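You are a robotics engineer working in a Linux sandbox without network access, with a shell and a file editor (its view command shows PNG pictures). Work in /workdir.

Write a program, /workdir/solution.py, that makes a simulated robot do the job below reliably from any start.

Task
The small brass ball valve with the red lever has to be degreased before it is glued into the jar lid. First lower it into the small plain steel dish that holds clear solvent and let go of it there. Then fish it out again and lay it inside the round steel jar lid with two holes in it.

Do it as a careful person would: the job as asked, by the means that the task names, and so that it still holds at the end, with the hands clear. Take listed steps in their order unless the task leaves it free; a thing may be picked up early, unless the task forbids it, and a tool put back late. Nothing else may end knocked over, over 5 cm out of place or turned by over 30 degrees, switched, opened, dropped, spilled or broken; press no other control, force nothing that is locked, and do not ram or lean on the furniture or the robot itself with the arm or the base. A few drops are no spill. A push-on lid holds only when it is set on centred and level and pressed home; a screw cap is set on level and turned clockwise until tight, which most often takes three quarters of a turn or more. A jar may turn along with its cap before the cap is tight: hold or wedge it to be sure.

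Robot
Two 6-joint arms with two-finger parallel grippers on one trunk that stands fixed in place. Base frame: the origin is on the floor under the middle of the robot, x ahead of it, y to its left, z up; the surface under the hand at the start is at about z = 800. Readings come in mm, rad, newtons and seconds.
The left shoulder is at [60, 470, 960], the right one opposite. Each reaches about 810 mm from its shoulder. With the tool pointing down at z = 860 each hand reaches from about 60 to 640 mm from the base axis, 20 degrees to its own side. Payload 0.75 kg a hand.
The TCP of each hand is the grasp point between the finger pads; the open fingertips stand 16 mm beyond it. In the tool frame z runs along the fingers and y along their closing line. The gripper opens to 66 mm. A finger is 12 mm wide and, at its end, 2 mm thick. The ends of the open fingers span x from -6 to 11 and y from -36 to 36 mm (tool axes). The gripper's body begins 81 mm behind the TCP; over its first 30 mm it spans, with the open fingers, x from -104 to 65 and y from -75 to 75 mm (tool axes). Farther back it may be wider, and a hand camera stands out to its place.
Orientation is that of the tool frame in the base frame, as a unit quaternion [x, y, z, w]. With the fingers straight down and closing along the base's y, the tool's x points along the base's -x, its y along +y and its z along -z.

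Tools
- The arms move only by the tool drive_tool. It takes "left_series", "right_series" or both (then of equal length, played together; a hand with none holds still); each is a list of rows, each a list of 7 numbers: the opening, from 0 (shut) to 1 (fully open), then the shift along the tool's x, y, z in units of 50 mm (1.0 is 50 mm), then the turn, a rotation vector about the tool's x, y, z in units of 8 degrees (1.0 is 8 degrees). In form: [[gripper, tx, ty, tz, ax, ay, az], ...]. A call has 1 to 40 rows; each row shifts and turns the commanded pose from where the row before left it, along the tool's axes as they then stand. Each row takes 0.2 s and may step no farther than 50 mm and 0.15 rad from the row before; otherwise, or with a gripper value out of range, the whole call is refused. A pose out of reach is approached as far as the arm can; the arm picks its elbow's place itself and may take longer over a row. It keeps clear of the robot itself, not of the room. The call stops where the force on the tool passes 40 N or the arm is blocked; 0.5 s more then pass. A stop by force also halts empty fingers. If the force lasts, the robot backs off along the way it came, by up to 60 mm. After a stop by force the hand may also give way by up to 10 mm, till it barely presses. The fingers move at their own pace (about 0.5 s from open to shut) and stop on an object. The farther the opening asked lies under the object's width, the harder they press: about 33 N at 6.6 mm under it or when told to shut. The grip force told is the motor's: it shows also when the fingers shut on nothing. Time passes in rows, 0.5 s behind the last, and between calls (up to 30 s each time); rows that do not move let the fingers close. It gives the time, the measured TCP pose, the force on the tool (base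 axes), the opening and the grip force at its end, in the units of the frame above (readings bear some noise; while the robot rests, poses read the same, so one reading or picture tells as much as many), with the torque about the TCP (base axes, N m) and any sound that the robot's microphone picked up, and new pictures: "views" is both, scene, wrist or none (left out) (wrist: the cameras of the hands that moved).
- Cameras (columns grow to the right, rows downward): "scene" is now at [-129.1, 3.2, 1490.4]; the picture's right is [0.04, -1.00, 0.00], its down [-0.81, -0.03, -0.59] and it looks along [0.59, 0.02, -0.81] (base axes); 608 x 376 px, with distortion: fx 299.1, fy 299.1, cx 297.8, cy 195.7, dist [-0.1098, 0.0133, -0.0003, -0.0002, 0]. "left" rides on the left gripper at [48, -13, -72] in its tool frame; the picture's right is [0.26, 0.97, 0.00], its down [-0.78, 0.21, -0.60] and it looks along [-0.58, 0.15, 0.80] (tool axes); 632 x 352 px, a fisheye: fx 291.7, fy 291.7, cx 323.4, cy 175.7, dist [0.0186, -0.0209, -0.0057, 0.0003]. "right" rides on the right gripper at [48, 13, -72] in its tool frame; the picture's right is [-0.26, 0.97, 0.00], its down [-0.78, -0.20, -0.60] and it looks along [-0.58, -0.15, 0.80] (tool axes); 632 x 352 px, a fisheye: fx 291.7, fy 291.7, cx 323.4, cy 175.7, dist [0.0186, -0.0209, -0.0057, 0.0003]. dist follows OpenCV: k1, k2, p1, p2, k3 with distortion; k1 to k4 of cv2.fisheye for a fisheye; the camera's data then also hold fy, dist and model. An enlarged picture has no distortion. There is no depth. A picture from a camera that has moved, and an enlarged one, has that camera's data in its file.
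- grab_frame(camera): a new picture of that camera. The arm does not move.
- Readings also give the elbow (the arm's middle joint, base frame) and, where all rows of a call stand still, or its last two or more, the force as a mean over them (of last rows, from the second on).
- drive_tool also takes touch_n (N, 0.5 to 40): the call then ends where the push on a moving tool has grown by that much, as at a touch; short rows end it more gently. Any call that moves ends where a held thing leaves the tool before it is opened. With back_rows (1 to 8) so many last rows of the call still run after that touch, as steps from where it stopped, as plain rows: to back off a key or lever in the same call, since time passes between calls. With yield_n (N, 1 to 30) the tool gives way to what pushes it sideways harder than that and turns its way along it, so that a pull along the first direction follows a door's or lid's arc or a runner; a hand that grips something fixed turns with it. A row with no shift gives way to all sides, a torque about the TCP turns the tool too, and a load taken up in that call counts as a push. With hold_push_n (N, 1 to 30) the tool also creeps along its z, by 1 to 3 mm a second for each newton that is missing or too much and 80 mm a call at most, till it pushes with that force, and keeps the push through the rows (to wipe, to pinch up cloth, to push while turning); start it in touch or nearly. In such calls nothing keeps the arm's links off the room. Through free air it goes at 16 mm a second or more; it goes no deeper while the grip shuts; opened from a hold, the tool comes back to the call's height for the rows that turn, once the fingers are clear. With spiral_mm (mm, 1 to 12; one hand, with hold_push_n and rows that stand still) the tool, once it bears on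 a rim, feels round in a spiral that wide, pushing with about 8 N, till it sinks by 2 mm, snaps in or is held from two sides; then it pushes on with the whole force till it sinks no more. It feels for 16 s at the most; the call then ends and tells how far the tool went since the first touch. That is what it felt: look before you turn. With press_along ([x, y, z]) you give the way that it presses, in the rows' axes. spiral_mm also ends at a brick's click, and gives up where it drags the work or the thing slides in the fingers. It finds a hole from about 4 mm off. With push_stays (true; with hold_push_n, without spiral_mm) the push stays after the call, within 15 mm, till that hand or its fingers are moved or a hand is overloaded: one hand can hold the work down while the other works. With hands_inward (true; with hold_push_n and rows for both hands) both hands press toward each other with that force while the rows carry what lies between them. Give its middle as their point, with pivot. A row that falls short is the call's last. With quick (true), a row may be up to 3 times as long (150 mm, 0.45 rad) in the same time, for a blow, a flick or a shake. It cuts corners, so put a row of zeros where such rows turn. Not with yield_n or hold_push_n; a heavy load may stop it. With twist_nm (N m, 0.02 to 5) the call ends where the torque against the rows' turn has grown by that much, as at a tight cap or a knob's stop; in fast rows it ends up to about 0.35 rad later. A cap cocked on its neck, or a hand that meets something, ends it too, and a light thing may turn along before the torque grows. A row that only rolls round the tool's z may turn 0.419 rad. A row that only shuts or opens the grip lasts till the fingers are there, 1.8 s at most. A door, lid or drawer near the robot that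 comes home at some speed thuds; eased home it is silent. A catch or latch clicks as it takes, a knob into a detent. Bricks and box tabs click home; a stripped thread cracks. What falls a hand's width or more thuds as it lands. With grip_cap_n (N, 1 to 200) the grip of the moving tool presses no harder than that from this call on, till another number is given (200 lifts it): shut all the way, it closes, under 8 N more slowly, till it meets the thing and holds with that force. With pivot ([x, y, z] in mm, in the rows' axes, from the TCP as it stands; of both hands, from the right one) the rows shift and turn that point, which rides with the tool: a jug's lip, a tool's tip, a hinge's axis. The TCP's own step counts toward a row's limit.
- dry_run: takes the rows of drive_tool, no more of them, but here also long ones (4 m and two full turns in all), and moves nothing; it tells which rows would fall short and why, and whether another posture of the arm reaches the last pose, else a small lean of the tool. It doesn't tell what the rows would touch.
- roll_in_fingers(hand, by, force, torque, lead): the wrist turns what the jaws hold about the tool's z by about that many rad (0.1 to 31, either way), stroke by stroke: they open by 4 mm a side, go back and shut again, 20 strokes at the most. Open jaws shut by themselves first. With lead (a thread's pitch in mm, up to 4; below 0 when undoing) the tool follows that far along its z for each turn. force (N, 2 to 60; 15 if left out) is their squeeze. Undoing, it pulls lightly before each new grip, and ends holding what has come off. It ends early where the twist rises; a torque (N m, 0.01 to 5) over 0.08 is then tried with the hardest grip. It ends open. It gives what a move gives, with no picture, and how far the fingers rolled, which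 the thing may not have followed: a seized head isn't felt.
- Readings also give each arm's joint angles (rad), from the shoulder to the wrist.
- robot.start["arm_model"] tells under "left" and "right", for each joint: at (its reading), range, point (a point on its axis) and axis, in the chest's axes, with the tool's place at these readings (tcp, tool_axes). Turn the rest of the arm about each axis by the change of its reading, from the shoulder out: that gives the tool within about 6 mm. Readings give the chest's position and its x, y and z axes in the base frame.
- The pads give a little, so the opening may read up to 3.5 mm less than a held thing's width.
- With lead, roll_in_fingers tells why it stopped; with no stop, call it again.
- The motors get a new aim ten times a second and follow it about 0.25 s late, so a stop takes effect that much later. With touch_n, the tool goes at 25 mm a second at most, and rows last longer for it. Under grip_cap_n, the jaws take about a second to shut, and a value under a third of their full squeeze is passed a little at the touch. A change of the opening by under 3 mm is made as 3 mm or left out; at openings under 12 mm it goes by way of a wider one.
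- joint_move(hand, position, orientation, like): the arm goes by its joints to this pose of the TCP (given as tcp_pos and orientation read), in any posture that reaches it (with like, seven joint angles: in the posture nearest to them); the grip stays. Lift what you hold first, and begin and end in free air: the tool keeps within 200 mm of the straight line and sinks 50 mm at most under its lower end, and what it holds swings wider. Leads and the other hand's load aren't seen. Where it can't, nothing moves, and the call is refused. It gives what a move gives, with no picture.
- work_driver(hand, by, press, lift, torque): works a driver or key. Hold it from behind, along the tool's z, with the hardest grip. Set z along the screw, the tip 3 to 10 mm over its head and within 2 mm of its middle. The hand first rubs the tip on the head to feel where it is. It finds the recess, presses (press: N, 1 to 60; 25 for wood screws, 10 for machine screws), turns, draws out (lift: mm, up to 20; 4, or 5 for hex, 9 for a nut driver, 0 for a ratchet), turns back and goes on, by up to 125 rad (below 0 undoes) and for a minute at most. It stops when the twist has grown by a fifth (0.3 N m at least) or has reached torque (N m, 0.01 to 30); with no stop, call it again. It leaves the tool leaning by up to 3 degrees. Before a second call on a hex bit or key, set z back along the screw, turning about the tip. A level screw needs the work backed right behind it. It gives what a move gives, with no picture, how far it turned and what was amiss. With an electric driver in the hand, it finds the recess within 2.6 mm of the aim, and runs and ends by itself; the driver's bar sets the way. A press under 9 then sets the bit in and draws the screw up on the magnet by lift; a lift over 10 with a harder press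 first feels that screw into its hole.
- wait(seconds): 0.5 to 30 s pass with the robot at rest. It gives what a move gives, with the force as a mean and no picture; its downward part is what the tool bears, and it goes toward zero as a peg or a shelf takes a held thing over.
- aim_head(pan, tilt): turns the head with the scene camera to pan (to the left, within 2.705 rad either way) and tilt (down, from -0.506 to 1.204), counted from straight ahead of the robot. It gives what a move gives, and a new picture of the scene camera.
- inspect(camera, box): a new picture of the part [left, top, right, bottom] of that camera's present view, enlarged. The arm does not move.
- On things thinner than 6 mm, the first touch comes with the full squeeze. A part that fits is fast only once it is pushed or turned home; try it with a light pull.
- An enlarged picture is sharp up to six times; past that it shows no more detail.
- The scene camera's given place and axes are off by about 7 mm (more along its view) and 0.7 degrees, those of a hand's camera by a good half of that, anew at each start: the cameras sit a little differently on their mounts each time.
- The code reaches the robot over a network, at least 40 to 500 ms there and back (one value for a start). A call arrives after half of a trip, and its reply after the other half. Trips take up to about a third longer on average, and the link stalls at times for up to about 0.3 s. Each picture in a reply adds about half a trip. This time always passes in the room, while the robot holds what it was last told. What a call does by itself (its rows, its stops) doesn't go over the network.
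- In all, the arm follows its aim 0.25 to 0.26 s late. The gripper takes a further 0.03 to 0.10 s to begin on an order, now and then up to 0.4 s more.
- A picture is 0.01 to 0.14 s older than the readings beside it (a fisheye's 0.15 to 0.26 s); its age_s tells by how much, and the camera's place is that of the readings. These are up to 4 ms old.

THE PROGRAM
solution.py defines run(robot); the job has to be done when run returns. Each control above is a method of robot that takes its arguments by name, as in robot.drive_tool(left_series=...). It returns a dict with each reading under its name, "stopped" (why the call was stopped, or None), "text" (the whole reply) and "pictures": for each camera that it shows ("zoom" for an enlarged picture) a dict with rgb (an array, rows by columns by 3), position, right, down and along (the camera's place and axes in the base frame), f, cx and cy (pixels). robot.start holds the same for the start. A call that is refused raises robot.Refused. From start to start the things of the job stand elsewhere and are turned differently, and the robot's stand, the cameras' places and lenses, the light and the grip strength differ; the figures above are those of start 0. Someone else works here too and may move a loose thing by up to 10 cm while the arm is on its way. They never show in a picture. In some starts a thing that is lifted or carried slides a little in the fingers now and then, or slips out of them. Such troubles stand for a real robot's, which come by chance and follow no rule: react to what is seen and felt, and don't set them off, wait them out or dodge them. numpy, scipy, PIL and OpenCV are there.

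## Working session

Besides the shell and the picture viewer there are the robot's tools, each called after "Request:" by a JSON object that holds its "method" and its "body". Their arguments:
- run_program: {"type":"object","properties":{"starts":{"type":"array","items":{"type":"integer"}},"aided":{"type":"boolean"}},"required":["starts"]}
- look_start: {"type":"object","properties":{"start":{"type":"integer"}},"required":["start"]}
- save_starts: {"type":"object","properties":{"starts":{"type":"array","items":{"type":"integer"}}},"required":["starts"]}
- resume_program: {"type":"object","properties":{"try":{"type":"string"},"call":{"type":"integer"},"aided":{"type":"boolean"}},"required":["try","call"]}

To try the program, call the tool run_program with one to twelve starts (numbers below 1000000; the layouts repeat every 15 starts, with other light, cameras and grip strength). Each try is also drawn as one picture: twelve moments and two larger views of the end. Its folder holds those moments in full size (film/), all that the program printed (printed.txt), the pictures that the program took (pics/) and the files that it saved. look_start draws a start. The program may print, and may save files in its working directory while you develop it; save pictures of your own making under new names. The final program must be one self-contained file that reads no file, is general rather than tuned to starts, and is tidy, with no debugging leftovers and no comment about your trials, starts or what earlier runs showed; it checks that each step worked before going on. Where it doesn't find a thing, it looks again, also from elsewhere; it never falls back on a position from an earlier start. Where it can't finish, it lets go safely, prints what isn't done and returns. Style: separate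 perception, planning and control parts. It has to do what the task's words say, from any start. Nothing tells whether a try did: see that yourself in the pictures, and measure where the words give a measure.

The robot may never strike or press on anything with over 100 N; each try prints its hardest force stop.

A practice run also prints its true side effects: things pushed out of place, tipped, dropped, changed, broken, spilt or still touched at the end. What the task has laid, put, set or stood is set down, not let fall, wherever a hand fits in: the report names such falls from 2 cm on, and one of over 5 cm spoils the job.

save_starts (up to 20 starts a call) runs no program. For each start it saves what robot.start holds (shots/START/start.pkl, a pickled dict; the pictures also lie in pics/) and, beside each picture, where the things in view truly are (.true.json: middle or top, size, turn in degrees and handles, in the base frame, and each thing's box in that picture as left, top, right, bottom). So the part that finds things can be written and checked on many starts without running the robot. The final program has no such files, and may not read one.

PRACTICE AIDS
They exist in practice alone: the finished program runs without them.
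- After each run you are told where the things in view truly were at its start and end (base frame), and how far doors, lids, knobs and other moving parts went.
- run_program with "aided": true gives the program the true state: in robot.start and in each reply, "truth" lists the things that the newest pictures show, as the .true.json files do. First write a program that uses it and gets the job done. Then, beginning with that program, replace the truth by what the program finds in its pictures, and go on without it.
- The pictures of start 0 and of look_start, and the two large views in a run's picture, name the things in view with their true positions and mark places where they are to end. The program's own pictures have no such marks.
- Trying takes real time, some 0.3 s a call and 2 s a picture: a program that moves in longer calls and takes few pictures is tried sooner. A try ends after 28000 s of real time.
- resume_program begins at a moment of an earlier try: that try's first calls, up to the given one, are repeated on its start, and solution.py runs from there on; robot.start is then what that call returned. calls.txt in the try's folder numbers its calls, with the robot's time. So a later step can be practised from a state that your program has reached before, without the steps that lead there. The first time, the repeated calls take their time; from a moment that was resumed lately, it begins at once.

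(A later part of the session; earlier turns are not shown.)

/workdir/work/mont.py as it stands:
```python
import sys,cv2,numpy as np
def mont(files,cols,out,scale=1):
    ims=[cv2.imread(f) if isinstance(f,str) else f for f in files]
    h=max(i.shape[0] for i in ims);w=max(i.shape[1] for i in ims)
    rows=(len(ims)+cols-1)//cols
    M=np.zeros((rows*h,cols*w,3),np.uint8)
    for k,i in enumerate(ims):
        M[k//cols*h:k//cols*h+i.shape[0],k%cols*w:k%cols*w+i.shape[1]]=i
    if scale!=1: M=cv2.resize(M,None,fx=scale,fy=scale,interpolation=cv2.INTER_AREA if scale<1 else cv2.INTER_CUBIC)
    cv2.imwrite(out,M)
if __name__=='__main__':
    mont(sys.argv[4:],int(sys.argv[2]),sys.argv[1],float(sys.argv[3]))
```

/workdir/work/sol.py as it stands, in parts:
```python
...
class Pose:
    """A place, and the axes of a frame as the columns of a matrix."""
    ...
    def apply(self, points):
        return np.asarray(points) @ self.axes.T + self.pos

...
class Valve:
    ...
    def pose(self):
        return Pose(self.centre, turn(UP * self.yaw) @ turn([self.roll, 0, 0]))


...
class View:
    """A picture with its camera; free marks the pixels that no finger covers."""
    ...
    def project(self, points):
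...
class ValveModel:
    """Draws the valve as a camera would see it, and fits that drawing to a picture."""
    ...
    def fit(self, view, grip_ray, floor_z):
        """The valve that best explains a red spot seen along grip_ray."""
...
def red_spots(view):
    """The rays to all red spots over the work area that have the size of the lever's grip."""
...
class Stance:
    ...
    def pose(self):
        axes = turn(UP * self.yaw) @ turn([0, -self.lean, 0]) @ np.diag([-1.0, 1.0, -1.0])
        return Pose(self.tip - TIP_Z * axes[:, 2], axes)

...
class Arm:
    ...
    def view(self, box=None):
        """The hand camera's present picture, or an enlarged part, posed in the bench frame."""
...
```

```bash
cd /workdir; cat src/c_plan.py src/d_ctrl.py
```

```text
# ------------------------------------------------------------------ planning

TIP_CLEARANCE = 1.5         # of the fingertips over the floor while they grip
WALL_CLEARANCE = 7.0


@dataclass(frozen=True)
class Stance:
    """A pose of the hand, given by the point between its fingertips, the heading
    towards which the fingers lean, and that lean; with the gap of the open fingers."""
    tip: np.ndarray
    yaw: float
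    lean: float
    gap: float

    @property
    def pose(self):
        axes = turn(UP * self.yaw) @ turn([0, -self.lean, 0]) @ np.diag([-1.0, 1.0, -1.0])
        return Pose(self.tip - TIP_Z * axes[:, 2], axes)

    def at_height(self, height, back=0.0):
        tip = self.tip - back * heading(self.yaw)
        return replace(self, tip=np.array([tip[0], tip[1], BENCH_Z + height]))


@dataclass(frozen=True)
class Grasp:
    """A stance to grip in, the width to expect, and the gripped valve in the tool frame."""
    stance: Stance
    width: float
    held: Pose


def floor_under(point, vessels):
    return BENCH_Z + FLOOR_THICKNESS * any(vessel.holds(point) for vessel in vessels)


def hand_outline(gap):
    """Points along the fingers' edges, the camera and the rail, in the tool frame."""
    edges = [np.linspace(near, far, 9).reshape(-1, 3) for near, far in finger_blocks(gap)]
    camera = [(x, y, z) for x, z in ((42, -80), (48, -76), (54, -72), (60, -78), (65, -84))
              for y in range(-26, 27, 13)]
    rail = [(x, y, -73) for x in (-25, 16) for y in range(-76, 77, 8)]
    return np.vstack(edges + [camera, rail])


def crowding(points, vessels):
    """By how much the points come nearer to a vessel's wall than they should."""
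    over = np.maximum(points[:, 2] - BENCH_Z - RIM_HEIGHT, 0)
    gaps = [np.hypot(flat_distance(points, v.centre) - v.radius, over).min() for v in vessels]
    return max(WALL_CLEARANCE - min(gaps, default=np.inf), 0.0)


def cheapest(options, extra_cost):
    """The best of the (cost, option) pairs, once a costly-to-reckon extra is added."""
    best, least = None, np.inf
    for cost, option in sorted(options, key=lambda pair: pair[0]):
        if cost >= least:
            break
        total = cost + extra_cost(option)
        if total < least:
            best, least = option, total
    return best


def plan_grasp(valve, vessels, reachable):
    """Grips across body and stem, which puts no turning load on the lever; failing
    that, end to end. The hand leans as far as it must to reach."""
    along = heading(valve.yaw)
    right = np.cross(along, UP)
    nut = STEM_LENGTH * np.cos(valve.roll)
    low, high = min(nut - 2 * abs(np.sin(valve.roll)), -VALVE_RADIUS), max(nut + 2 * abs(np.sin(valve.roll)), VALVE_RADIUS)
    across = (valve.centre + along + right * (low + high) / 2, high - low)
    endwise = (valve.centre + along * np.mean(VALVE_ENDS) - right * np.sign(nut), np.ptp(VALVE_ENDS))
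    floor = floor_under(valve.centre, vessels)
    options = []
    for quarter, skew, lean, slack in itertools.product(
            range(4), np.radians([0, 4, -4, 8, -8, 12, -12, 20, -20, 30, -30]),
            np.radians(np.arange(5, 54, 2.0)), (20, 11)):
        middle, width = endwise if quarter % 2 else across
        square = valve.yaw + quarter * np.pi / 2
        rise = TIP_CLEARANCE + TIP_HALF_WIDTH * np.sin(lean)
        tip = middle + heading(square + skew) * (VALVE_RADIUS - rise) * np.tan(lean)
        stance = Stance(np.array([tip[0], tip[1], floor + rise]), wrap(square + skew), lean, width + slack)
        over_lever = quarter % 2 and heading(square) @ right * nut < 0
        cost = ((skew / 0.2) ** 2 + max(lean - 0.5, 0) / 0.12 + abs(lean - 0.26) + (20 - slack) / 5
                + 5 * (quarter % 2) + 6 * over_lever)
        options.append((cost, (stance, width, middle, skew)))

    def hindrance(option):
        stance = option[0]
        if not reachable(stance):
            return np.inf
        return 2 * crowding(stance.pose.apply(hand_outline(stance.gap)), vessels)

    best = cheapest(options, hindrance)
    if best is None:
        raise Trouble("the valve lies out of reach")
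    stance, width, middle, skew = best
    squared = replace(valve, centre=middle + turn(UP * skew) @ (valve.centre - middle), yaw=valve.yaw + skew)
    return Grasp(stance, width, stance.pose.inverse().then(squared.pose))


def plan_release(grasp, valve_corners, target, vessels, reachable, present_yaw):
    """The stance in which the held valve rests on the target's floor, near its middle."""
    body = grasp.held.apply(valve_corners)
    gap = grasp.width + 16
    tips = finger_blocks(gap)[0][0]
    options = []
    for swing, ease, ahead in itertools.product(
            np.radians(np.arange(-120, 121, 10)), np.radians(np.arange(-24, 25, 2.0)), (0, 10, -12, -24)):
        if grasp.stance.lean + ease >= 0:
            options.append((abs(swing) + abs(ease) / 0.08 + abs(ahead) / 12, (swing, ease, ahead)))

    def stance_of(option):
        swing, ease, ahead = option
        stance = Stance(np.zeros(3), wrap(present_yaw + swing), grasp.stance.lean + ease, gap)
        points = stance.pose.apply(body)
        lowest = min(points[:, 2].min(), stance.pose.apply(tips)[:, 2].min() - 0.5)
        tip = target.centre + heading(stance.yaw) * ahead - (points.min(0) + points.max(0)) / 2
        return replace(stance, tip=np.array([tip[0], tip[1], BENCH_Z + FLOOR_THICKNESS - lowest]))

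    def hindrance(option):
        stance = stance_of(option)
        if not reachable(stance):
            return np.inf
        return 3 * crowding(stance.pose.apply(np.vstack([hand_outline(gap), body])), vessels)

    best = cheapest(options, hindrance)
    if best is None:
        raise Trouble("the place for the valve is out of reach")
    return stance_of(best)


# ------------------------------------------------------------------- control

class Arm:
    """One arm, moved in the bench frame by way of what its camera last told of it."""
    STRETCH_RESERVE = 18    # friction and sag grow large as the elbow straightens

    def __init__(self, robot, side):
        self.robot, self.side, self.reading = robot, side, robot.start
        model = robot.start["arm_model"][side]
        _, shoulder, _, elbow, _, wrist, _ = np.array(model["point"], float)
        self.shoulder = shoulder + robot.start["chest position"]
        self.span = np.linalg.norm(elbow - shoulder) + np.linalg.norm(wrist - elbow) - self.STRETCH_RESERVE
        self.hand_length = np.linalg.norm(wrist - model["tcp"])
        self.command = self.read_pose
        self.gap_command = self.gap
        self.offset, self.skew = np.zeros(3), np.eye(3)
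        self.mount = self.read_pose.inverse().then(View.of(robot.start["pictures"][side]).pose)

    @property
    def read_pose(self):
        return Pose(np.array(self.reading[self.side + "_tcp_pos"], float),
                    Rotation.from_quat(self.reading[self.side + "_orientation"]).as_matrix())

    @property
    def tool(self):
        """The best estimate of the tool's true pose."""
        read = self.read_pose
        return Pose(read.pos + self.offset, self.skew @ read.axes)

    @property
    def gap(self):
        return self.reading[self.side + "_finger_gap"]

    @property
    def stance(self):
        tool = self.tool
        yaw = np.arctan2(-tool.axes[0, 1], tool.axes[1, 1])
        lean = np.arctan2(tool.axes[:, 2] @ heading(yaw), -tool.axes[2, 2])
        return Stance(tool.apply([0, 0, TIP_Z]), yaw, lean, self.gap)

    @property
    def height(self):
        return self.stance.tip[2] - BENCH_Z

    def bearing(self, point):
        return np.arctan2(point[1] - self.shoulder[1], point[0] - self.shoulder[0])

    def as_read(self, pose):
        return Pose(pose.pos - self.offset, self.skew.T @ pose.axes)

    def reaches(self, stance):
        wrist = self.as_read(stance.pose).apply([0, 0, -self.hand_length])
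        return (np.linalg.norm(wrist - self.shoulder) < self.span and flat_distance(wrist, self.shoulder) > 190
                and abs(wrap(stance.yaw - self.bearing(wrist))) < 2.0)

    def correct(self, camera_pose):
        """Learns the readings' error from the true pose of the hand camera."""
        true, read = camera_pose.then(self.mount.inverse()), self.read_pose
        self.offset, self.skew = true.pos - read.pos, true.axes @ read.axes.T

    def _play(self, rows, picture=False):
        """Plays rows; False if they were stopped, which leaves the command at the reading."""
        for first in range(0, len(rows), 40):
            last = first + 40 >= len(rows)
            self.reading = self.robot.drive_tool(**{self.side + "_series": rows[first:first + 40]},
                                                 views="wrist" if picture and last else "none")
            if self.reading["stopped"]:
                self.command = self.read_pose
                return False
        return True

    def _still(self, gap):
        return [float(np.clip(gap / FULL_GAP, 0, 1)), 0.0, 0.0, 0.0, 0.0, 0.0, 0.0]

    def drive(self, command, step, picture=False):
        """Takes the command along a straight line, easing in and out, at step mm a row."""
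        start, shift = self.command, command.pos - self.command.pos
        swing = rotvec(start.axes.T @ command.axes)
        count = int(np.ceil(max(np.linalg.norm(shift) / step, np.linalg.norm(swing) / 0.08, 1)))
        marks = (1 - np.cos(np.linspace(0, np.pi, count + 1))) / 2
        rows = [[self._still(self.gap_command)[0],
                 *(shift * (b - a) @ start.axes @ turn(swing * a) / 50).tolist(),
                 *(swing * (b - a) / np.radians(8)).tolist()] for a, b in zip(marks, marks[1:])]
        self.command = command
        return self._play(rows + [self._still(self.gap_command)] * (2 if picture else 1), picture)

    def move(self, stance, step=18, picture=False):
        return self.drive(self.as_read(stance.pose), step, picture)

    def rise(self, height):
        """Lifts the fingertips straight up to about this height over the bench."""
        for _ in range(4):
            missing = height - self.height
            if missing < 6:
                return
            self.drive(self.command.shifted(UP * (missing + 6)), 10)
        if height - self.height > 15:
            raise Trouble("the hand does not come up")

    def settle(self, stance):
        """Works the last millimetres against the joints' friction, by the readings,
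        and never presses far down. Returns what is then still missing."""
        floor = self.command.pos[2] + min(stance.pose.pos[2] - self.tool.pos[2], 0) - 5
        for _ in range(5):
            miss = stance.tip - self.stance.tip
            if np.linalg.norm(miss[:2]) < 1.5 and -1.0 < miss[2] < 2.0:
                break
            miss[2] = max(miss[2], floor - self.command.pos[2])
            if not self.drive(self.command.shifted(miss), 4):
                break
        return stance.tip - self.stance.tip

    def set_gap(self, gap, stages=1):
        gaps = np.linspace(self.gap, gap, stages + 1)[1:]
        self.gap_command = gap
        self._play([self._still(stage) for stage in gaps] + [self._still(gap)] * 2)

    def view(self, box=None):
        """The hand camera's present picture, or an enlarged part, posed in the bench frame."""
        if box is not None:
            picture = self.robot.inspect(camera=self.side, box=box)["pictures"]["zoom"]
        else:
            picture = (self.reading.get("pictures") or {}).get(self.side)
            picture = picture or self.robot.grab_frame(camera=self.side)["pictures"][self.side]
        view = View.of(picture)
        axes = self.skew @ view.pose.axes
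        return replace(view, pose=Pose(self.tool.apply(self.mount.pos), axes))

    def park(self):
        """Takes the empty hand up and aside, out of the scene camera's way."""
        self.rise(110)
        aside = self.shoulder + [240, np.sign(self.shoulder[1]) * 50, 125]
        self.move(Stance(aside, 0.0, 0.0, FULL_GAP), step=28)


class Head:
    """The scene camera, which looks at the bench in enlarged tiles."""
    TILE = np.array([0.40, 0.25])   # in focal lengths

    def __init__(self, robot):
        self.robot = robot
        self.tilt_error = np.eye(3)
        self.wide = None

    def aim(self, pan, tilt):
        self.wide = View.of(self.robot.aim_head(pan=pan, tilt=tilt)["pictures"]["scene"])

    def levelled(self, view):
        return replace(view, pose=Pose(view.pose.pos, self.tilt_error @ view.pose.axes))

    def tiles(self, x_range, y_range):
        """Enlarged views that cover this part of the bench."""
        pixels = self.wide.project(level_grid(np.linspace(*x_range, 25), np.linspace(*y_range, 25), BENCH_Z))
        size, limit = self.TILE * self.wide.focal, np.array(self.wide.rgb.shape[1::-1])
        pixels = np.clip(pixels.reshape(-1, 2), 1, limit - 1)
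        low = np.minimum(pixels.min(0), limit - size)
        spare = np.maximum(pixels.max(0) - low - size, 0)
        counts = np.ceil(spare / (0.88 * size)).astype(int) + 1
        views = []
        for corner in itertools.product(*(np.linspace(a, a + b, n) for a, b, n in zip(low, spare, counts))):
            if ((pixels >= corner) & (pixels <= corner + size)).all(1).sum() > 12:
                box = [int(v) for v in (*corner, *(corner + size))]
                views.append(self.levelled(View.of(self.robot.inspect(camera="scene", box=box)["pictures"]["zoom"])))
        return views
```

```bash
cd /workdir; cat src/e_job.py src/z_dev.py build.sh
```

```text
# ------------------------------------------------------------------- the job

class Job:
    CARRY = 62              # height of the fingertips over the bench between places
    HOVER = 46              # the same, just over the rims
    NEAR = 20               # the same, for the last look before a grip
    SOAK_SECONDS = 5
    DRIP_SECONDS = 2

    def __init__(self, robot):
        self.robot = robot
        self.arms = [Arm(robot, side) for side in ("left", "right")]
        self.head = Head(robot)
        self.model = ValveModel()
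        self.bench = None
        self.vessels = {}
        self.valve = None
        self.grasp = None

    # looking

    def note_things(self, views):
        self.vessels.update(find_vessels(views))
        self.valve = find_valve(views, self.vessels.values(), self.model)

    def survey(self):
        """Finds the things, picks the arm, and calibrates both cameras against each other."""
        for arm in self.arms:
            arm.park()
        for pan, tilt in ((0.0, 0.87), (0.2, 0.8), (-0.2, 0.95)):
            self.head.aim(pan, tilt)
            views = self.head.tiles(WORK_X, WORK_Y)
            self.vessels = {}
            self.note_things(views)
            if len(self.vessels) == 2 and self.valve:
                break
        if len(self.vessels) < 2:
            raise Trouble("the dish and the lid were not both found")
        places = [thing.centre for thing in (*self.vessels.values(), self.valve) if thing]
        self.arm = min(self.arms, key=lambda arm: flat_distance(places, arm.shoulder).max())
        self.bench = BenchMap(views)
        self.calibrate(views, places[-1])

    def calibrate(self, views, towards):
        arm, mounts, levelled = self.arm, [], False
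        yaw = arm.bearing(towards)
        for distance, swing, height in ((440, 0, 130), (480, 0.1, 100), (420, -0.25, 110),
                                        (470, 0.3, 120), (380, 0.15, 100), (500, -0.15, 100)):
            tip = arm.shoulder + distance * heading(yaw + swing)
            arm.move(Stance(tip, yaw / 2, 0.1, FULL_GAP).at_height(height), step=25, picture=True)
            view = arm.view()
            if not levelled:
                located = self.bench.locate(view.without_fingers(arm.tool, arm.gap), (42, 10, 4))
                if located is not None:
                    self.head.tilt_error = self.bench.scene_tilt(located)
                    views = [self.head.levelled(tile) for tile in views]
                    self.bench = BenchMap(views)
                    self.note_things(views)
                    arm.correct(located.pose)
                    levelled = True
            tips = view.project(arm.tool.apply([[0, y * arm.gap / 2, TIP_Z] for y in (-1, 1)]))
            zoom = arm.view([int(v) for v in (*(tips.min(0) - 42), *(tips.max(0) + 42))])
            mount = camera_mount(zoom, arm.tool, arm.gap)
            if mount is not None:
                agreed = any(np.linalg.norm(mount.pos - other) < 1.0 for other in mounts)
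                mounts.append(mount.pos)
                if agreed and levelled:
                    arm.mount = Pose(mount.pos, arm.mount.axes)
                    self.look()
                    return
        raise Trouble("the hand camera could not be calibrated")

    def look(self):
        """The hand camera's view; corrects the arm's pose by it where enough bench shows."""
        view = self.arm.view().without_fingers(self.arm.tool, self.arm.gap)
        located = self.bench.locate(view) or self.bench.locate(view, (42, 10, 4))
        if located is None:
            return view
        self.arm.correct(located.pose)
        return located

    def spot_valve(self, view):
        """Updates the valve from a hand camera's view; False if it does not show there."""
        valve = find_valve([view], self.vessels.values(), self.model)
        if valve is not None:
            self.valve = valve
        return valve is not None

    def search_valve(self):
        """Looks for the valve from aside with the scene camera, then with the hand's."""
        arm = self.arm
        around = [thing.centre for thing in (self.valve, *self.vessels.values()) if thing]
        arm.park()
        self.note_things(self.head.tiles(WORK_X, WORK_Y))
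        if self.valve is not None:
            return
        for place, swing in itertools.product(around, (0.0, 1.0, -1.0)):
            yaw = arm.bearing(place) + swing
            stances = [Stance(place, yaw, 0.1, FULL_GAP).at_height(130, back) for back in (40, 110, 180)]
            stance = next(filter(arm.reaches, stances), None)
            if stance is not None:
                arm.move(stance, step=25, picture=True)
                if self.spot_valve(self.look()):
                    return
        raise Trouble("the valve was not found")

    def spot_vessel(self, name, view):
        """Updates a vessel from the hand camera's view or else the scene camera's."""
        last = self.vessels[name]
        found = refind_vessel([view], last, 10)
        if found is None:
            span = np.array([-1, 1]) * (last.radius + 115)
            views = self.head.tiles(last.centre[0] + span, last.centre[1] + span)
            found = refind_vessel(views, last, 125)
        if found is not None:
            self.vessels[name] = found
        return found is not None

    # handling

    def travel(self, stance):
        """Goes to a stance clear of the rims, and stays clear of them on the way."""
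        arm = self.arm
        if flat_distance(stance.tip, arm.stance.tip) > 15 or abs(wrap(stance.yaw - arm.stance.yaw)) > 0.2:
            arm.rise(self.CARRY - 8)
            if stance.tip[2] < BENCH_Z + self.CARRY and not arm.move(stance.at_height(self.CARRY)):
                return False
        return arm.move(stance, step=16, picture=True)

    def holding(self):
        return self.grasp is not None and self.arm.gap > 9

    def approach_valve(self):
        """Brings the open fingers down round the valve; the grasp, or None if it has to be tried anew."""
        arm = self.arm
        for height in (self.HOVER, self.HOVER, self.HOVER, self.NEAR):
            pass
        grasp = plan_grasp(self.valve, self.vessels.values(), arm.reaches)
        arm.gap_command = grasp.stance.gap
        for height, step in ((self.HOVER, None), (self.NEAR, 7)):
            aim = grasp.stance.at_height(height)
            if not (arm.move(aim, step, picture=True) if step else self.travel(aim)):
                return None
            view = self.look()
            if not self.spot_valve(view):
                if height == self.HOVER:
                    self.search_valve()
                return None
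            grasp = plan_grasp(self.valve, self.vessels.values(), arm.reaches)
            if flat_distance(grasp.stance.tip, aim.tip) > 12 or abs(wrap(grasp.stance.yaw - aim.yaw)) > 0.3:
                return None
        lag = arm.command.pos - arm.read_pose.pos
        if not arm.drive(arm.as_read(grasp.stance.at_height(grasp.stance.tip[2] - BENCH_Z + 3).pose).shifted(lag), 4):
            return None
        miss = arm.settle(grasp.stance)
        return grasp if np.linalg.norm(miss[:2]) < 4 and miss[2] > -3.5 else None

    def pick(self):
        arm = self.arm
        for _ in range(8):
            if self.valve is None:
                self.search_valve()
            grasp = self.approach_valve()
            if grasp is not None:
                arm.set_gap(0, stages=5)
                if abs(arm.gap - grasp.width + 1.5) < 5:
                    self.grasp = grasp
                    arm.rise(self.CARRY - 8)
                    if self.holding():
                        return
                self.grasp = None
                arm.set_gap(grasp.stance.gap)
            arm.rise(self.HOVER)
        raise Trouble("the valve could not be gripped")

    def set_down(self, name):
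        """Lowers the held valve into a vessel and lets go; False if it was lost on the way."""
        arm = self.arm
        for attempt in range(6):
            place = plan_release(self.grasp, self.model.corners, self.vessels[name], self.vessels.values(),
                                 arm.reaches, arm.stance.yaw)
            for height, back in ((self.CARRY, 60), (self.HOVER + 4, 0)):
                last = self.vessels[name]
                arrived = self.travel(place.at_height(height, back))
                if not self.holding():
                    return False
                if not (arrived and self.spot_vessel(name, self.look())
                        and flat_distance(self.vessels[name].centre, last.centre) < 6):
                    break
            else:
                place = plan_release(self.grasp, self.model.corners, self.vessels[name], self.vessels.values(),
                                     arm.reaches, place.yaw)
                arrived = arm.move(place.at_height(place.tip[2] - BENCH_Z + 10), step=6, picture=True)
                if not self.holding():
                    return False
                self.look()
                if arrived and arm.settle(place)[2] > -12:
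                    held = self.holding()
                    arm.set_gap(place.gap, stages=3)
                    self.grasp = None
                    return held
        raise Trouble(f"the valve could not be lowered into the {name}")

    def transfer(self, name):
        """Takes the valve from where it lies to a vessel, till it is seen to lie in there."""
        arm = self.arm
        for _ in range(5):
            self.pick()
            if self.vessels["dish"].holds(arm.stance.tip):
                arm.reading = self.robot.wait(seconds=self.DRIP_SECONDS)
            laid = self.set_down(name)
            self.grasp = None
            if not laid:
                print("The valve slipped out of the fingers; picking it up again.")
                arm.set_gap(FULL_GAP * 0.7)
            arm.rise(self.HOVER + 4)
            if not self.spot_valve(self.look()):
                self.search_valve()
            if laid and self.vessels[name].holds(self.valve.centre, VALVE_RADIUS):
                return
        raise Trouble(f"the valve did not stay in the {name}")

    def soak(self):
        self.arm.reading = self.robot.wait(seconds=self.SOAK_SECONDS)

    def withdraw(self):
        """Sets down what is still held, right below, and takes the hand away."""
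        arm = self.arm
        if self.holding():
            arm.move(arm.stance.at_height(self.grasp.stance.tip[2] - BENCH_Z + 3), step=5)
            arm.set_gap(self.grasp.stance.gap, stages=3)
            self.grasp = None
        arm.park()


def run(robot):
    job = Job(robot)
    steps = [("find the valve, the dish and the lid", job.survey),
             ("lower the valve into the solvent", lambda: job.transfer("dish")),
             ("let it soak", job.soak),
             ("lay it in the lid", lambda: job.transfer("lid"))]
    try:
        while steps:
            steps[0][1]()
            steps.pop(0)
        print("Done: the valve has been in the solvent and lies in the lid.")
    except (Trouble, robot.Refused) as reason:
        print(f"Not done: {'; '.join(name for name, _ in steps)} ({reason}).")
    try:
        job.withdraw()
    except (Trouble, robot.Refused) as reason:
        print(f"Not done: take the hand away ({reason}).")


# ---- development recorder
import pickle as _pk, functools as _ft, time as _time
np.set_printoptions(precision=1, suppress=True, linewidth=220)
_LOG = []; _REC = []; _J = [None]; _N = [0]
def _say(*a): _LOG.append(' '.join(str(x) for x in a))
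def _vs(v): return v and '%s yaw %.0f roll %.0f score %.2f' % (v.centre, np.degrees(v.yaw), np.degrees(v.roll), v.score)
def _ss(s): return s and '%s yaw %.0f lean %.0f gap %.1f' % (s.tip, np.degrees(s.yaw), np.degrees(s.lean), s.gap)
def _vd(v): return dict(rgb=cv2.imencode('.png', v.rgb)[1], free=cv2.imencode('.png', v.free)[1], pos=v.pose.pos, axes=v.pose.axes, focal=v.focal, middle=v.middle, model=v.model, dist=v.dist)
def _hook(owner, name, after, before=None):
    f = getattr(owner, name) if owner else globals()[name]
    @_ft.wraps(f)
    def g(*a, **k):
        if before: before(*a, **k)
        r = f(*a, **k)
        if after: after(r, *a, **k)
        return r
    if owner: setattr(owner, name, g)
    else: globals()[name] = g
def _played(r, arm, rows, *a, **k):
    rd = arm.reading
    _say('  #%d t=%.0f' % (_N[0], rd['clock']), arm.side[0], len(rows), 'tip', _ss(arm.stance), 'lag', arm.command.pos - arm.read_pose.pos, 'F', np.round(rd[arm.side + '_force']), 'grip', rd[arm.side + '_grip_force'], rd['stopped'] or '', *[l for l in rd['text'].split('\n') if any(w in l for w in ('sound', 'heard', 'short', 'microphone'))])
_hook(Arm, '_play', _played)
_hook(Arm, 'correct', lambda r, arm, c: _say('    correct', arm.offset, np.degrees(rotvec(arm.skew)), 'tip', _ss(arm.stance)))
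_hook(BenchMap, 'locate', lambda r, *a, **k: r is None and _say('    LOCATE FAILED'))
_hook(None, 'camera_mount', lambda r, *a: _say('    mount', r and r.pos))
def _fv(r, views, ves, model, *a, **k):
    _say('    find_valve', len(views), _vs(r)); _REC.append(dict(kind='valve', n=_N[0], views=[_vd(v) for v in views], vessels=[(v.centre, v.radius) for v in ves], res=r and (r.centre, r.yaw, r.roll, r.score)))
_hook(None, 'find_valve', _fv)
_hook(None, 'find_vessels', lambda r, v: _say('    vessels', {k: (x.centre[:2], round(float(x.radius), 1)) for k, x in r.items()}))
def _rv(r, views, last, reach, *a, **k):
    _say('    refind', len(views), reach, last.centre[:2], '->', r and r.centre[:2], r and np.round(np.array(fit_rim(views, r, True)[1:]) * 100)); _REC.append(dict(kind='vessel', n=_N[0], views=[_vd(v) for v in views], last=(last.centre, last.radius), reach=reach, res=r and r.centre))
_hook(None, 'refind_vessel', _rv)
def _lk(r, job, *a, **k):
    t = job.arm.tool; _REC.append(dict(kind='look', n=_N[0], views=[_vd(r)], tool=(t.pos, t.axes), gap=job.arm.gap, held=job.grasp and (job.grasp.held.pos, job.grasp.held.axes)))
_hook(Job, 'look', _lk)
_hook(None, 'plan_grasp', lambda r, *a: _say('    plan_grasp', _ss(r.stance), 'w %.1f' % r.width))
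_hook(None, 'plan_release', lambda r, *a: _say('    plan_release', _ss(r)))
for _m in ('survey', 'pick', 'set_down', 'search_valve', 'withdraw'):
    _hook(Job, _m, None, (lambda m: lambda job, *a: _say('==', m, *a))(_m))
class _Counting:
    def __init__(s, robot): s._r = robot; s.start = robot.start; s.Refused = robot.Refused
    def __getattr__(s, n):
        f = getattr(s._r, n)
        def g(**k): _N[0] += 1; return f(**k)
        return g
_run = run
def run(robot):
    try: _run(_Counting(robot))
    finally:
        open('dev.txt', 'w').write('\n'.join(_LOG) + '\n'); _pk.dump(_REC, open('rec.pkl', 'wb'))
#!/bin/sh
cd /workdir; cat src/a_head.py src/b_perc.py src/c_plan.py src/d_ctrl.py src/e_job.py > work/sol.py
if [ "$1" = final ]; then cp work/sol.py solution.py; else cat work/sol.py src/z_dev.py $2 > solution.py; fi
python3 -c "import ast;ast.parse(open('solution.py').read())"
```

```bash
cd /workdir; ls runs/008_start2/pics | head -80 | tr '\n' ' '; python3 work/mont.py work/m.png 2 1.3 runs/008_start2/pics/021_left.png runs/008_start2/pics/022_left.png runs/008_start2/pics/025_left.png runs/008_start2/pics/026_left.png; cat work/t1.py
```

```text
000_left.json 000_left.png 000_right.json 000_right.png 000_scene.json 000_scene.png 004_scene.json 004_scene.png 005_zoom.json 005_zoom.png 006_zoom.json 006_zoom.png 007_zoom.json 007_zoom.png 008_zoom.json 008_zoom.png 009_zoom.json 009_zoom.png 010_zoom.json 010_zoom.png 011_zoom.json 011_zoom.png 012_zoom.json 012_zoom.png 013_zoom.json 013_zoom.png 014_zoom.json 014_zoom.png 015_zoom.json 015_zoom.png 016_zoom.json 016_zoom.png 017_left.json 017_left.png 019_zoom.json 019_zoom.png 020_left.json 020_left.png 022_zoom.json 022_zoom.png 024_left.json 024_left.png 026_left.json 026_left.png 030_left.json 030_left.png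 031_left.json 031_left.png 036_left.json 036_left.png 037_left.json 037_left.png 042_left.json 042_left.png 043_left.json 043_left.png 047_left.json 047_left.png 048_left.json 048_left.png 053_left.json 053_left.png 054_left.json 054_left.png 059_left.json 059_left.png 060_left.json 060_left.png 064_left.json 064_left.png 066_left.json 066_left.png import sys,pickle,time; sys.path.insert(0,'work')
from perc import *
from mont import mont
np.set_printoptions(precision=1,suppress=True,linewidth=200)
def toolof(r): return Pose(np.array(r['left_tcp_pos']),Rotation.from_quat(r['left_orientation']).as_matrix())
vm=ValveModel(); print(np.degrees(vm.resting_rolls()))
def overlay(view,v,vm,s=110):
    c=view.project(v.centre); k=np.linalg.norm(view.project(v.centre+view.pose.axes[:,0]*40)-c)
    Z=300/(2*k); M=np.array([[Z,0,150-Z*c[0]],[0,Z,150-Z*c[1]]]); im=cv2.warpAffine(view.rgb,M,(300,300),flags=cv2.INTER_CUBIC)
    for _,m,faces,_ in vm.parts:
        p=view.project(v.pose.apply(np.vstack(faces[:2])))*Z+M[:,2]
        cv2.polylines(im,[cv2.convexHull((p*16).astype(np.int32))],True,(0,255,255),1,cv2.LINE_AA,4)
    cv2.putText(im,'%.2f'%v.score,(3,15),0,.5,(255,255,255)); return im[...,::-1]
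if __name__=='__main__':
  outs=[]
  for run in sys.argv[1:]:
    L=pickle.load(open(run+'/log.pkl','rb'))
    sz=[View.of(l['r']['pictures']['zoom']) for l in L if l['tag']=='szoom']
    t=time.time(); bm=BenchMap(sz); print('map %.1f'%(time.time()-t))
    first=True
    for l in L:
        if l['tag']=='w' and l['r'].get('pictures'):
            r=l['r']; tool=toolof(r); v=View.of(r['pictures']['left']).without_fingers(tool,r['left_finger_gap'])
            t=time.time(); w=bm.locate(v,(40,10,4)); t=time.time()-t
            if first:
                first=False; T=bm.scene_tilt(w); print('tilt',np.degrees(rotvec(T))*10)
                sz=[replace(s,pose=Pose(s.pose.pos,T@s.pose.axes)) for s in sz]; bm=BenchMap(sz); w=bm.locate(v,(40,10,4)); print('tilt',np.degrees(rotvec(bm.scene_tilt(w)))*10)
                ves=find_vessels(sz); print(ves)
                val=find_valve(sz[:1],[],vm); print('scene valve',val); outs.append(overlay(sz[0],val,vm))
            C=w.pose.then(v.pose.inverse())
            t2=time.time(); val=find_valve([w],[],vm); t2=time.time()-t2
            print(l['cmd'][0],'dtcp',C.apply(tool.pos)-tool.pos,'tilt',np.degrees(rotvec(bm.scene_tilt(w)))[:2]*10,'%.1fs %.1fs'%(t,t2),val and (val.centre,round(np.degrees(val.yaw)),round(np.degrees(val.roll)),round(float(val.score),2)),[(k,x and x.centre[:2]) for k in ves for x in [refind_vessel([w],ves[k],120)] if x])
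            if val: outs.append(overlay(w,val,vm))
        if l['tag']=='wzoom':
            m=camera_mount(View.of(l['r']['pictures']['zoom']),tool,r['left_finger_gap']); print('     mount',r['left_finger_gap'],m and m.pos)
  mont(outs,6,'work/m1.png')[ WARN:0@0.009] global loadsave.cpp:275 findDecoder imread_('runs/008_start2/pics/021_left.png'): can't open/read file: check file path/integrity
[ WARN:0@0.009] global loadsave.cpp:275 findDecoder imread_('runs/008_start2/pics/022_left.png'): can't open/read file: check file path/integrity
[ WARN:0@0.009] global loadsave.cpp:275 findDecoder imread_('runs/008_start2/pics/025_left.png'): can't open/read file: check file path/integrity
Traceback (most recent call last):
  File "/workdir/work/mont.py", line 12, in <module>
    mont(sys.argv[4:],int(sys.argv[2]),sys.argv[1],float(sys.argv[3]))
    ~~~~^^^^^^^^^^^^^^^^^^^^^^^^^^^^^^^^^^^^^^^^^^^^^^^^^^^^^^^^^^^^^^
  File "/workdir/work/mont.py", line 4, in mont
    h=max(i.shape[0] for i in ims);w=max(i.shape[1] for i in ims)
  File "/workdir/work/mont.py", line 4, in <genexpr>
    h=max(i.shape[0] for i in ims);w=max(i.shape[1] for i in ims)
          ^^^^^^^
AttributeError: 'NoneType' object has no attribute 'shape'
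```

```bash
cd /workdir; P=runs/008_start2/pics; python3 work/mont.py work/m.png 2 1.3 $P/024_left.png $P/026_left.png $P/030_left.png $P/031_left.png
```

```text
(no output)
```

View /workdir/work/m.png

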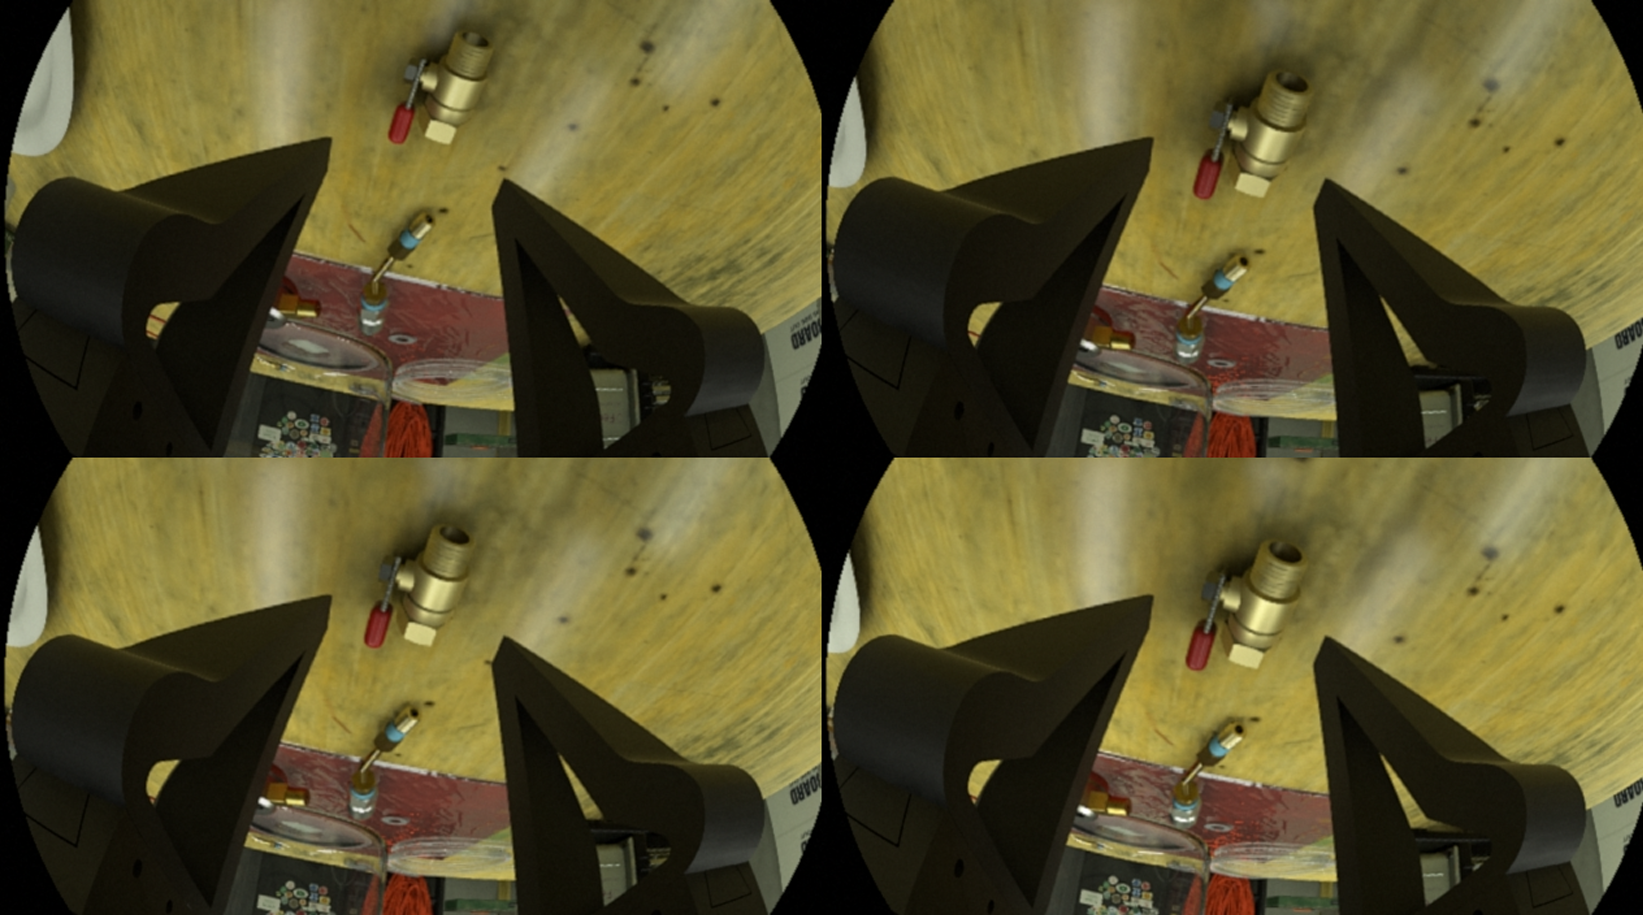

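```bash
cd /workdir; cat > work/rec.py <<'E'
import sys,pickle,time; sys.path.insert(0,'/workdir/work')
from sol import *
from mont import mont
np.set_printoptions(precision=1,suppress=True,linewidth=200)
def vw(d): return View(cv2.imdecode(d['rgb'],1),cv2.imdecode(d['free'],0),Pose(d['pos'],d['axes']),d['focal'],d['middle'],d['model'],d['dist'])
def load(run): return pickle.load(open(run+'/rec.pkl','rb'))
vm=ValveModel()
def overlay(view,v,vm=vm,txt='',lines=True):
    c=view.project(v.centre); k=np.linalg.norm(view.project(v.centre+view.pose.axes[:,0]*40)-c)
    Z=300/(2*k); M=np.array([[Z,0,150-Z*c[0]],[0,Z,150-Z*c[1]]]); im=cv2.warpAffine(view.rgb,M,(300,300),flags=cv2.INTER_CUBIC)
    for _,m,faces,_ in vm.parts if lines else []:
        p=view.project(v.pose.apply(np.vstack(faces[:2])))*Z+M[:,2]
        cv2.polylines(im,[cv2.convexHull((p*16).astype(np.int32))],True,(0,255,255),1,cv2.LINE_AA,4)
    cv2.putText(im,'%s %.2f'%(txt,v.score),(3,15),0,.5,(255,255,255)); return im[...,::-1]
E
cat > work/t2.py <<'E'
from rec import *
R=load('runs/008_start2'); outs=[]
for r in R:
    if r['kind']=='valve' and r['n'] in (21,22,25,26):
        v=vw(r['views'][0]); sp=red_spots(v); print(r['n'],len(sp))
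        for s in sp:
            f=vm.fit(v,s,800); print(f); outs.append(overlay(v,f))
        outs.append(cv2.resize((v.rgb*(v.free[...,None]*.7+.3)).astype(np.uint8)[...,::-1],(540,300)))
mont(outs,4,'work/m.png')
E
python3 work/t2.py
```

```text
21 1
Valve(centre=array([614.8, 171.3, 808.5]), yaw=np.float64(0.0), roll=np.float64(0.10499999999999998), score=np.float32(0.5967494))
22 4
Valve(centre=array([655. , 141.3, 808.5]), yaw=np.float64(3.101592653589792), roll=np.float64(0.3599999999999999), score=np.float32(0.37418112))
Valve(centre=array([866.3, 105.7, 808.5]), yaw=np.float64(1.7625957145940463), roll=np.float64(-2.6629938779914943), score=np.float32(0.31125358))
Valve(centre=array([868. , 130.6, 808.5]), yaw=np.float64(1.8025957145940454), roll=np.float64(-2.6629938779914943), score=np.float32(0.2166744))
Valve(centre=array([845.6, 279.3, 808.5]), yaw=np.float64(-1.592595714594046), roll=np.float64(-2.1543951023931953), score=np.float32(0.3172655))
25 1
Valve(centre=array([614.3, 171. , 808.5]), yaw=np.float64(0.0), roll=np.float64(0.0), score=np.float32(0.6055971))
26 4
Valve(centre=array([623.2, 153.5, 808.5]), yaw=np.float64(-0.5635987755982983), roll=np.float64(-2.9329938779914944), score=np.float32(0.3799819))
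Valve(centre=array([788.8,  96.6, 808.5]), yaw=np.float64(2.657993877991496), roll=np.float64(-0.35859877559829867), score=np.float32(0.36287886))
Valve(centre=array([721.1, 127.4, 808.5]), yaw=np.float64(1.3789969389957477), roll=np.float64(-0.20859877559829876), score=np.float32(0.29595426))
Valve(centre=array([804.5, 226.6, 808.5]), yaw=np.float64(0.15179938779914925), roll=np.float64(-2.2593951023931953), score=np.float32(0.23608994))
```

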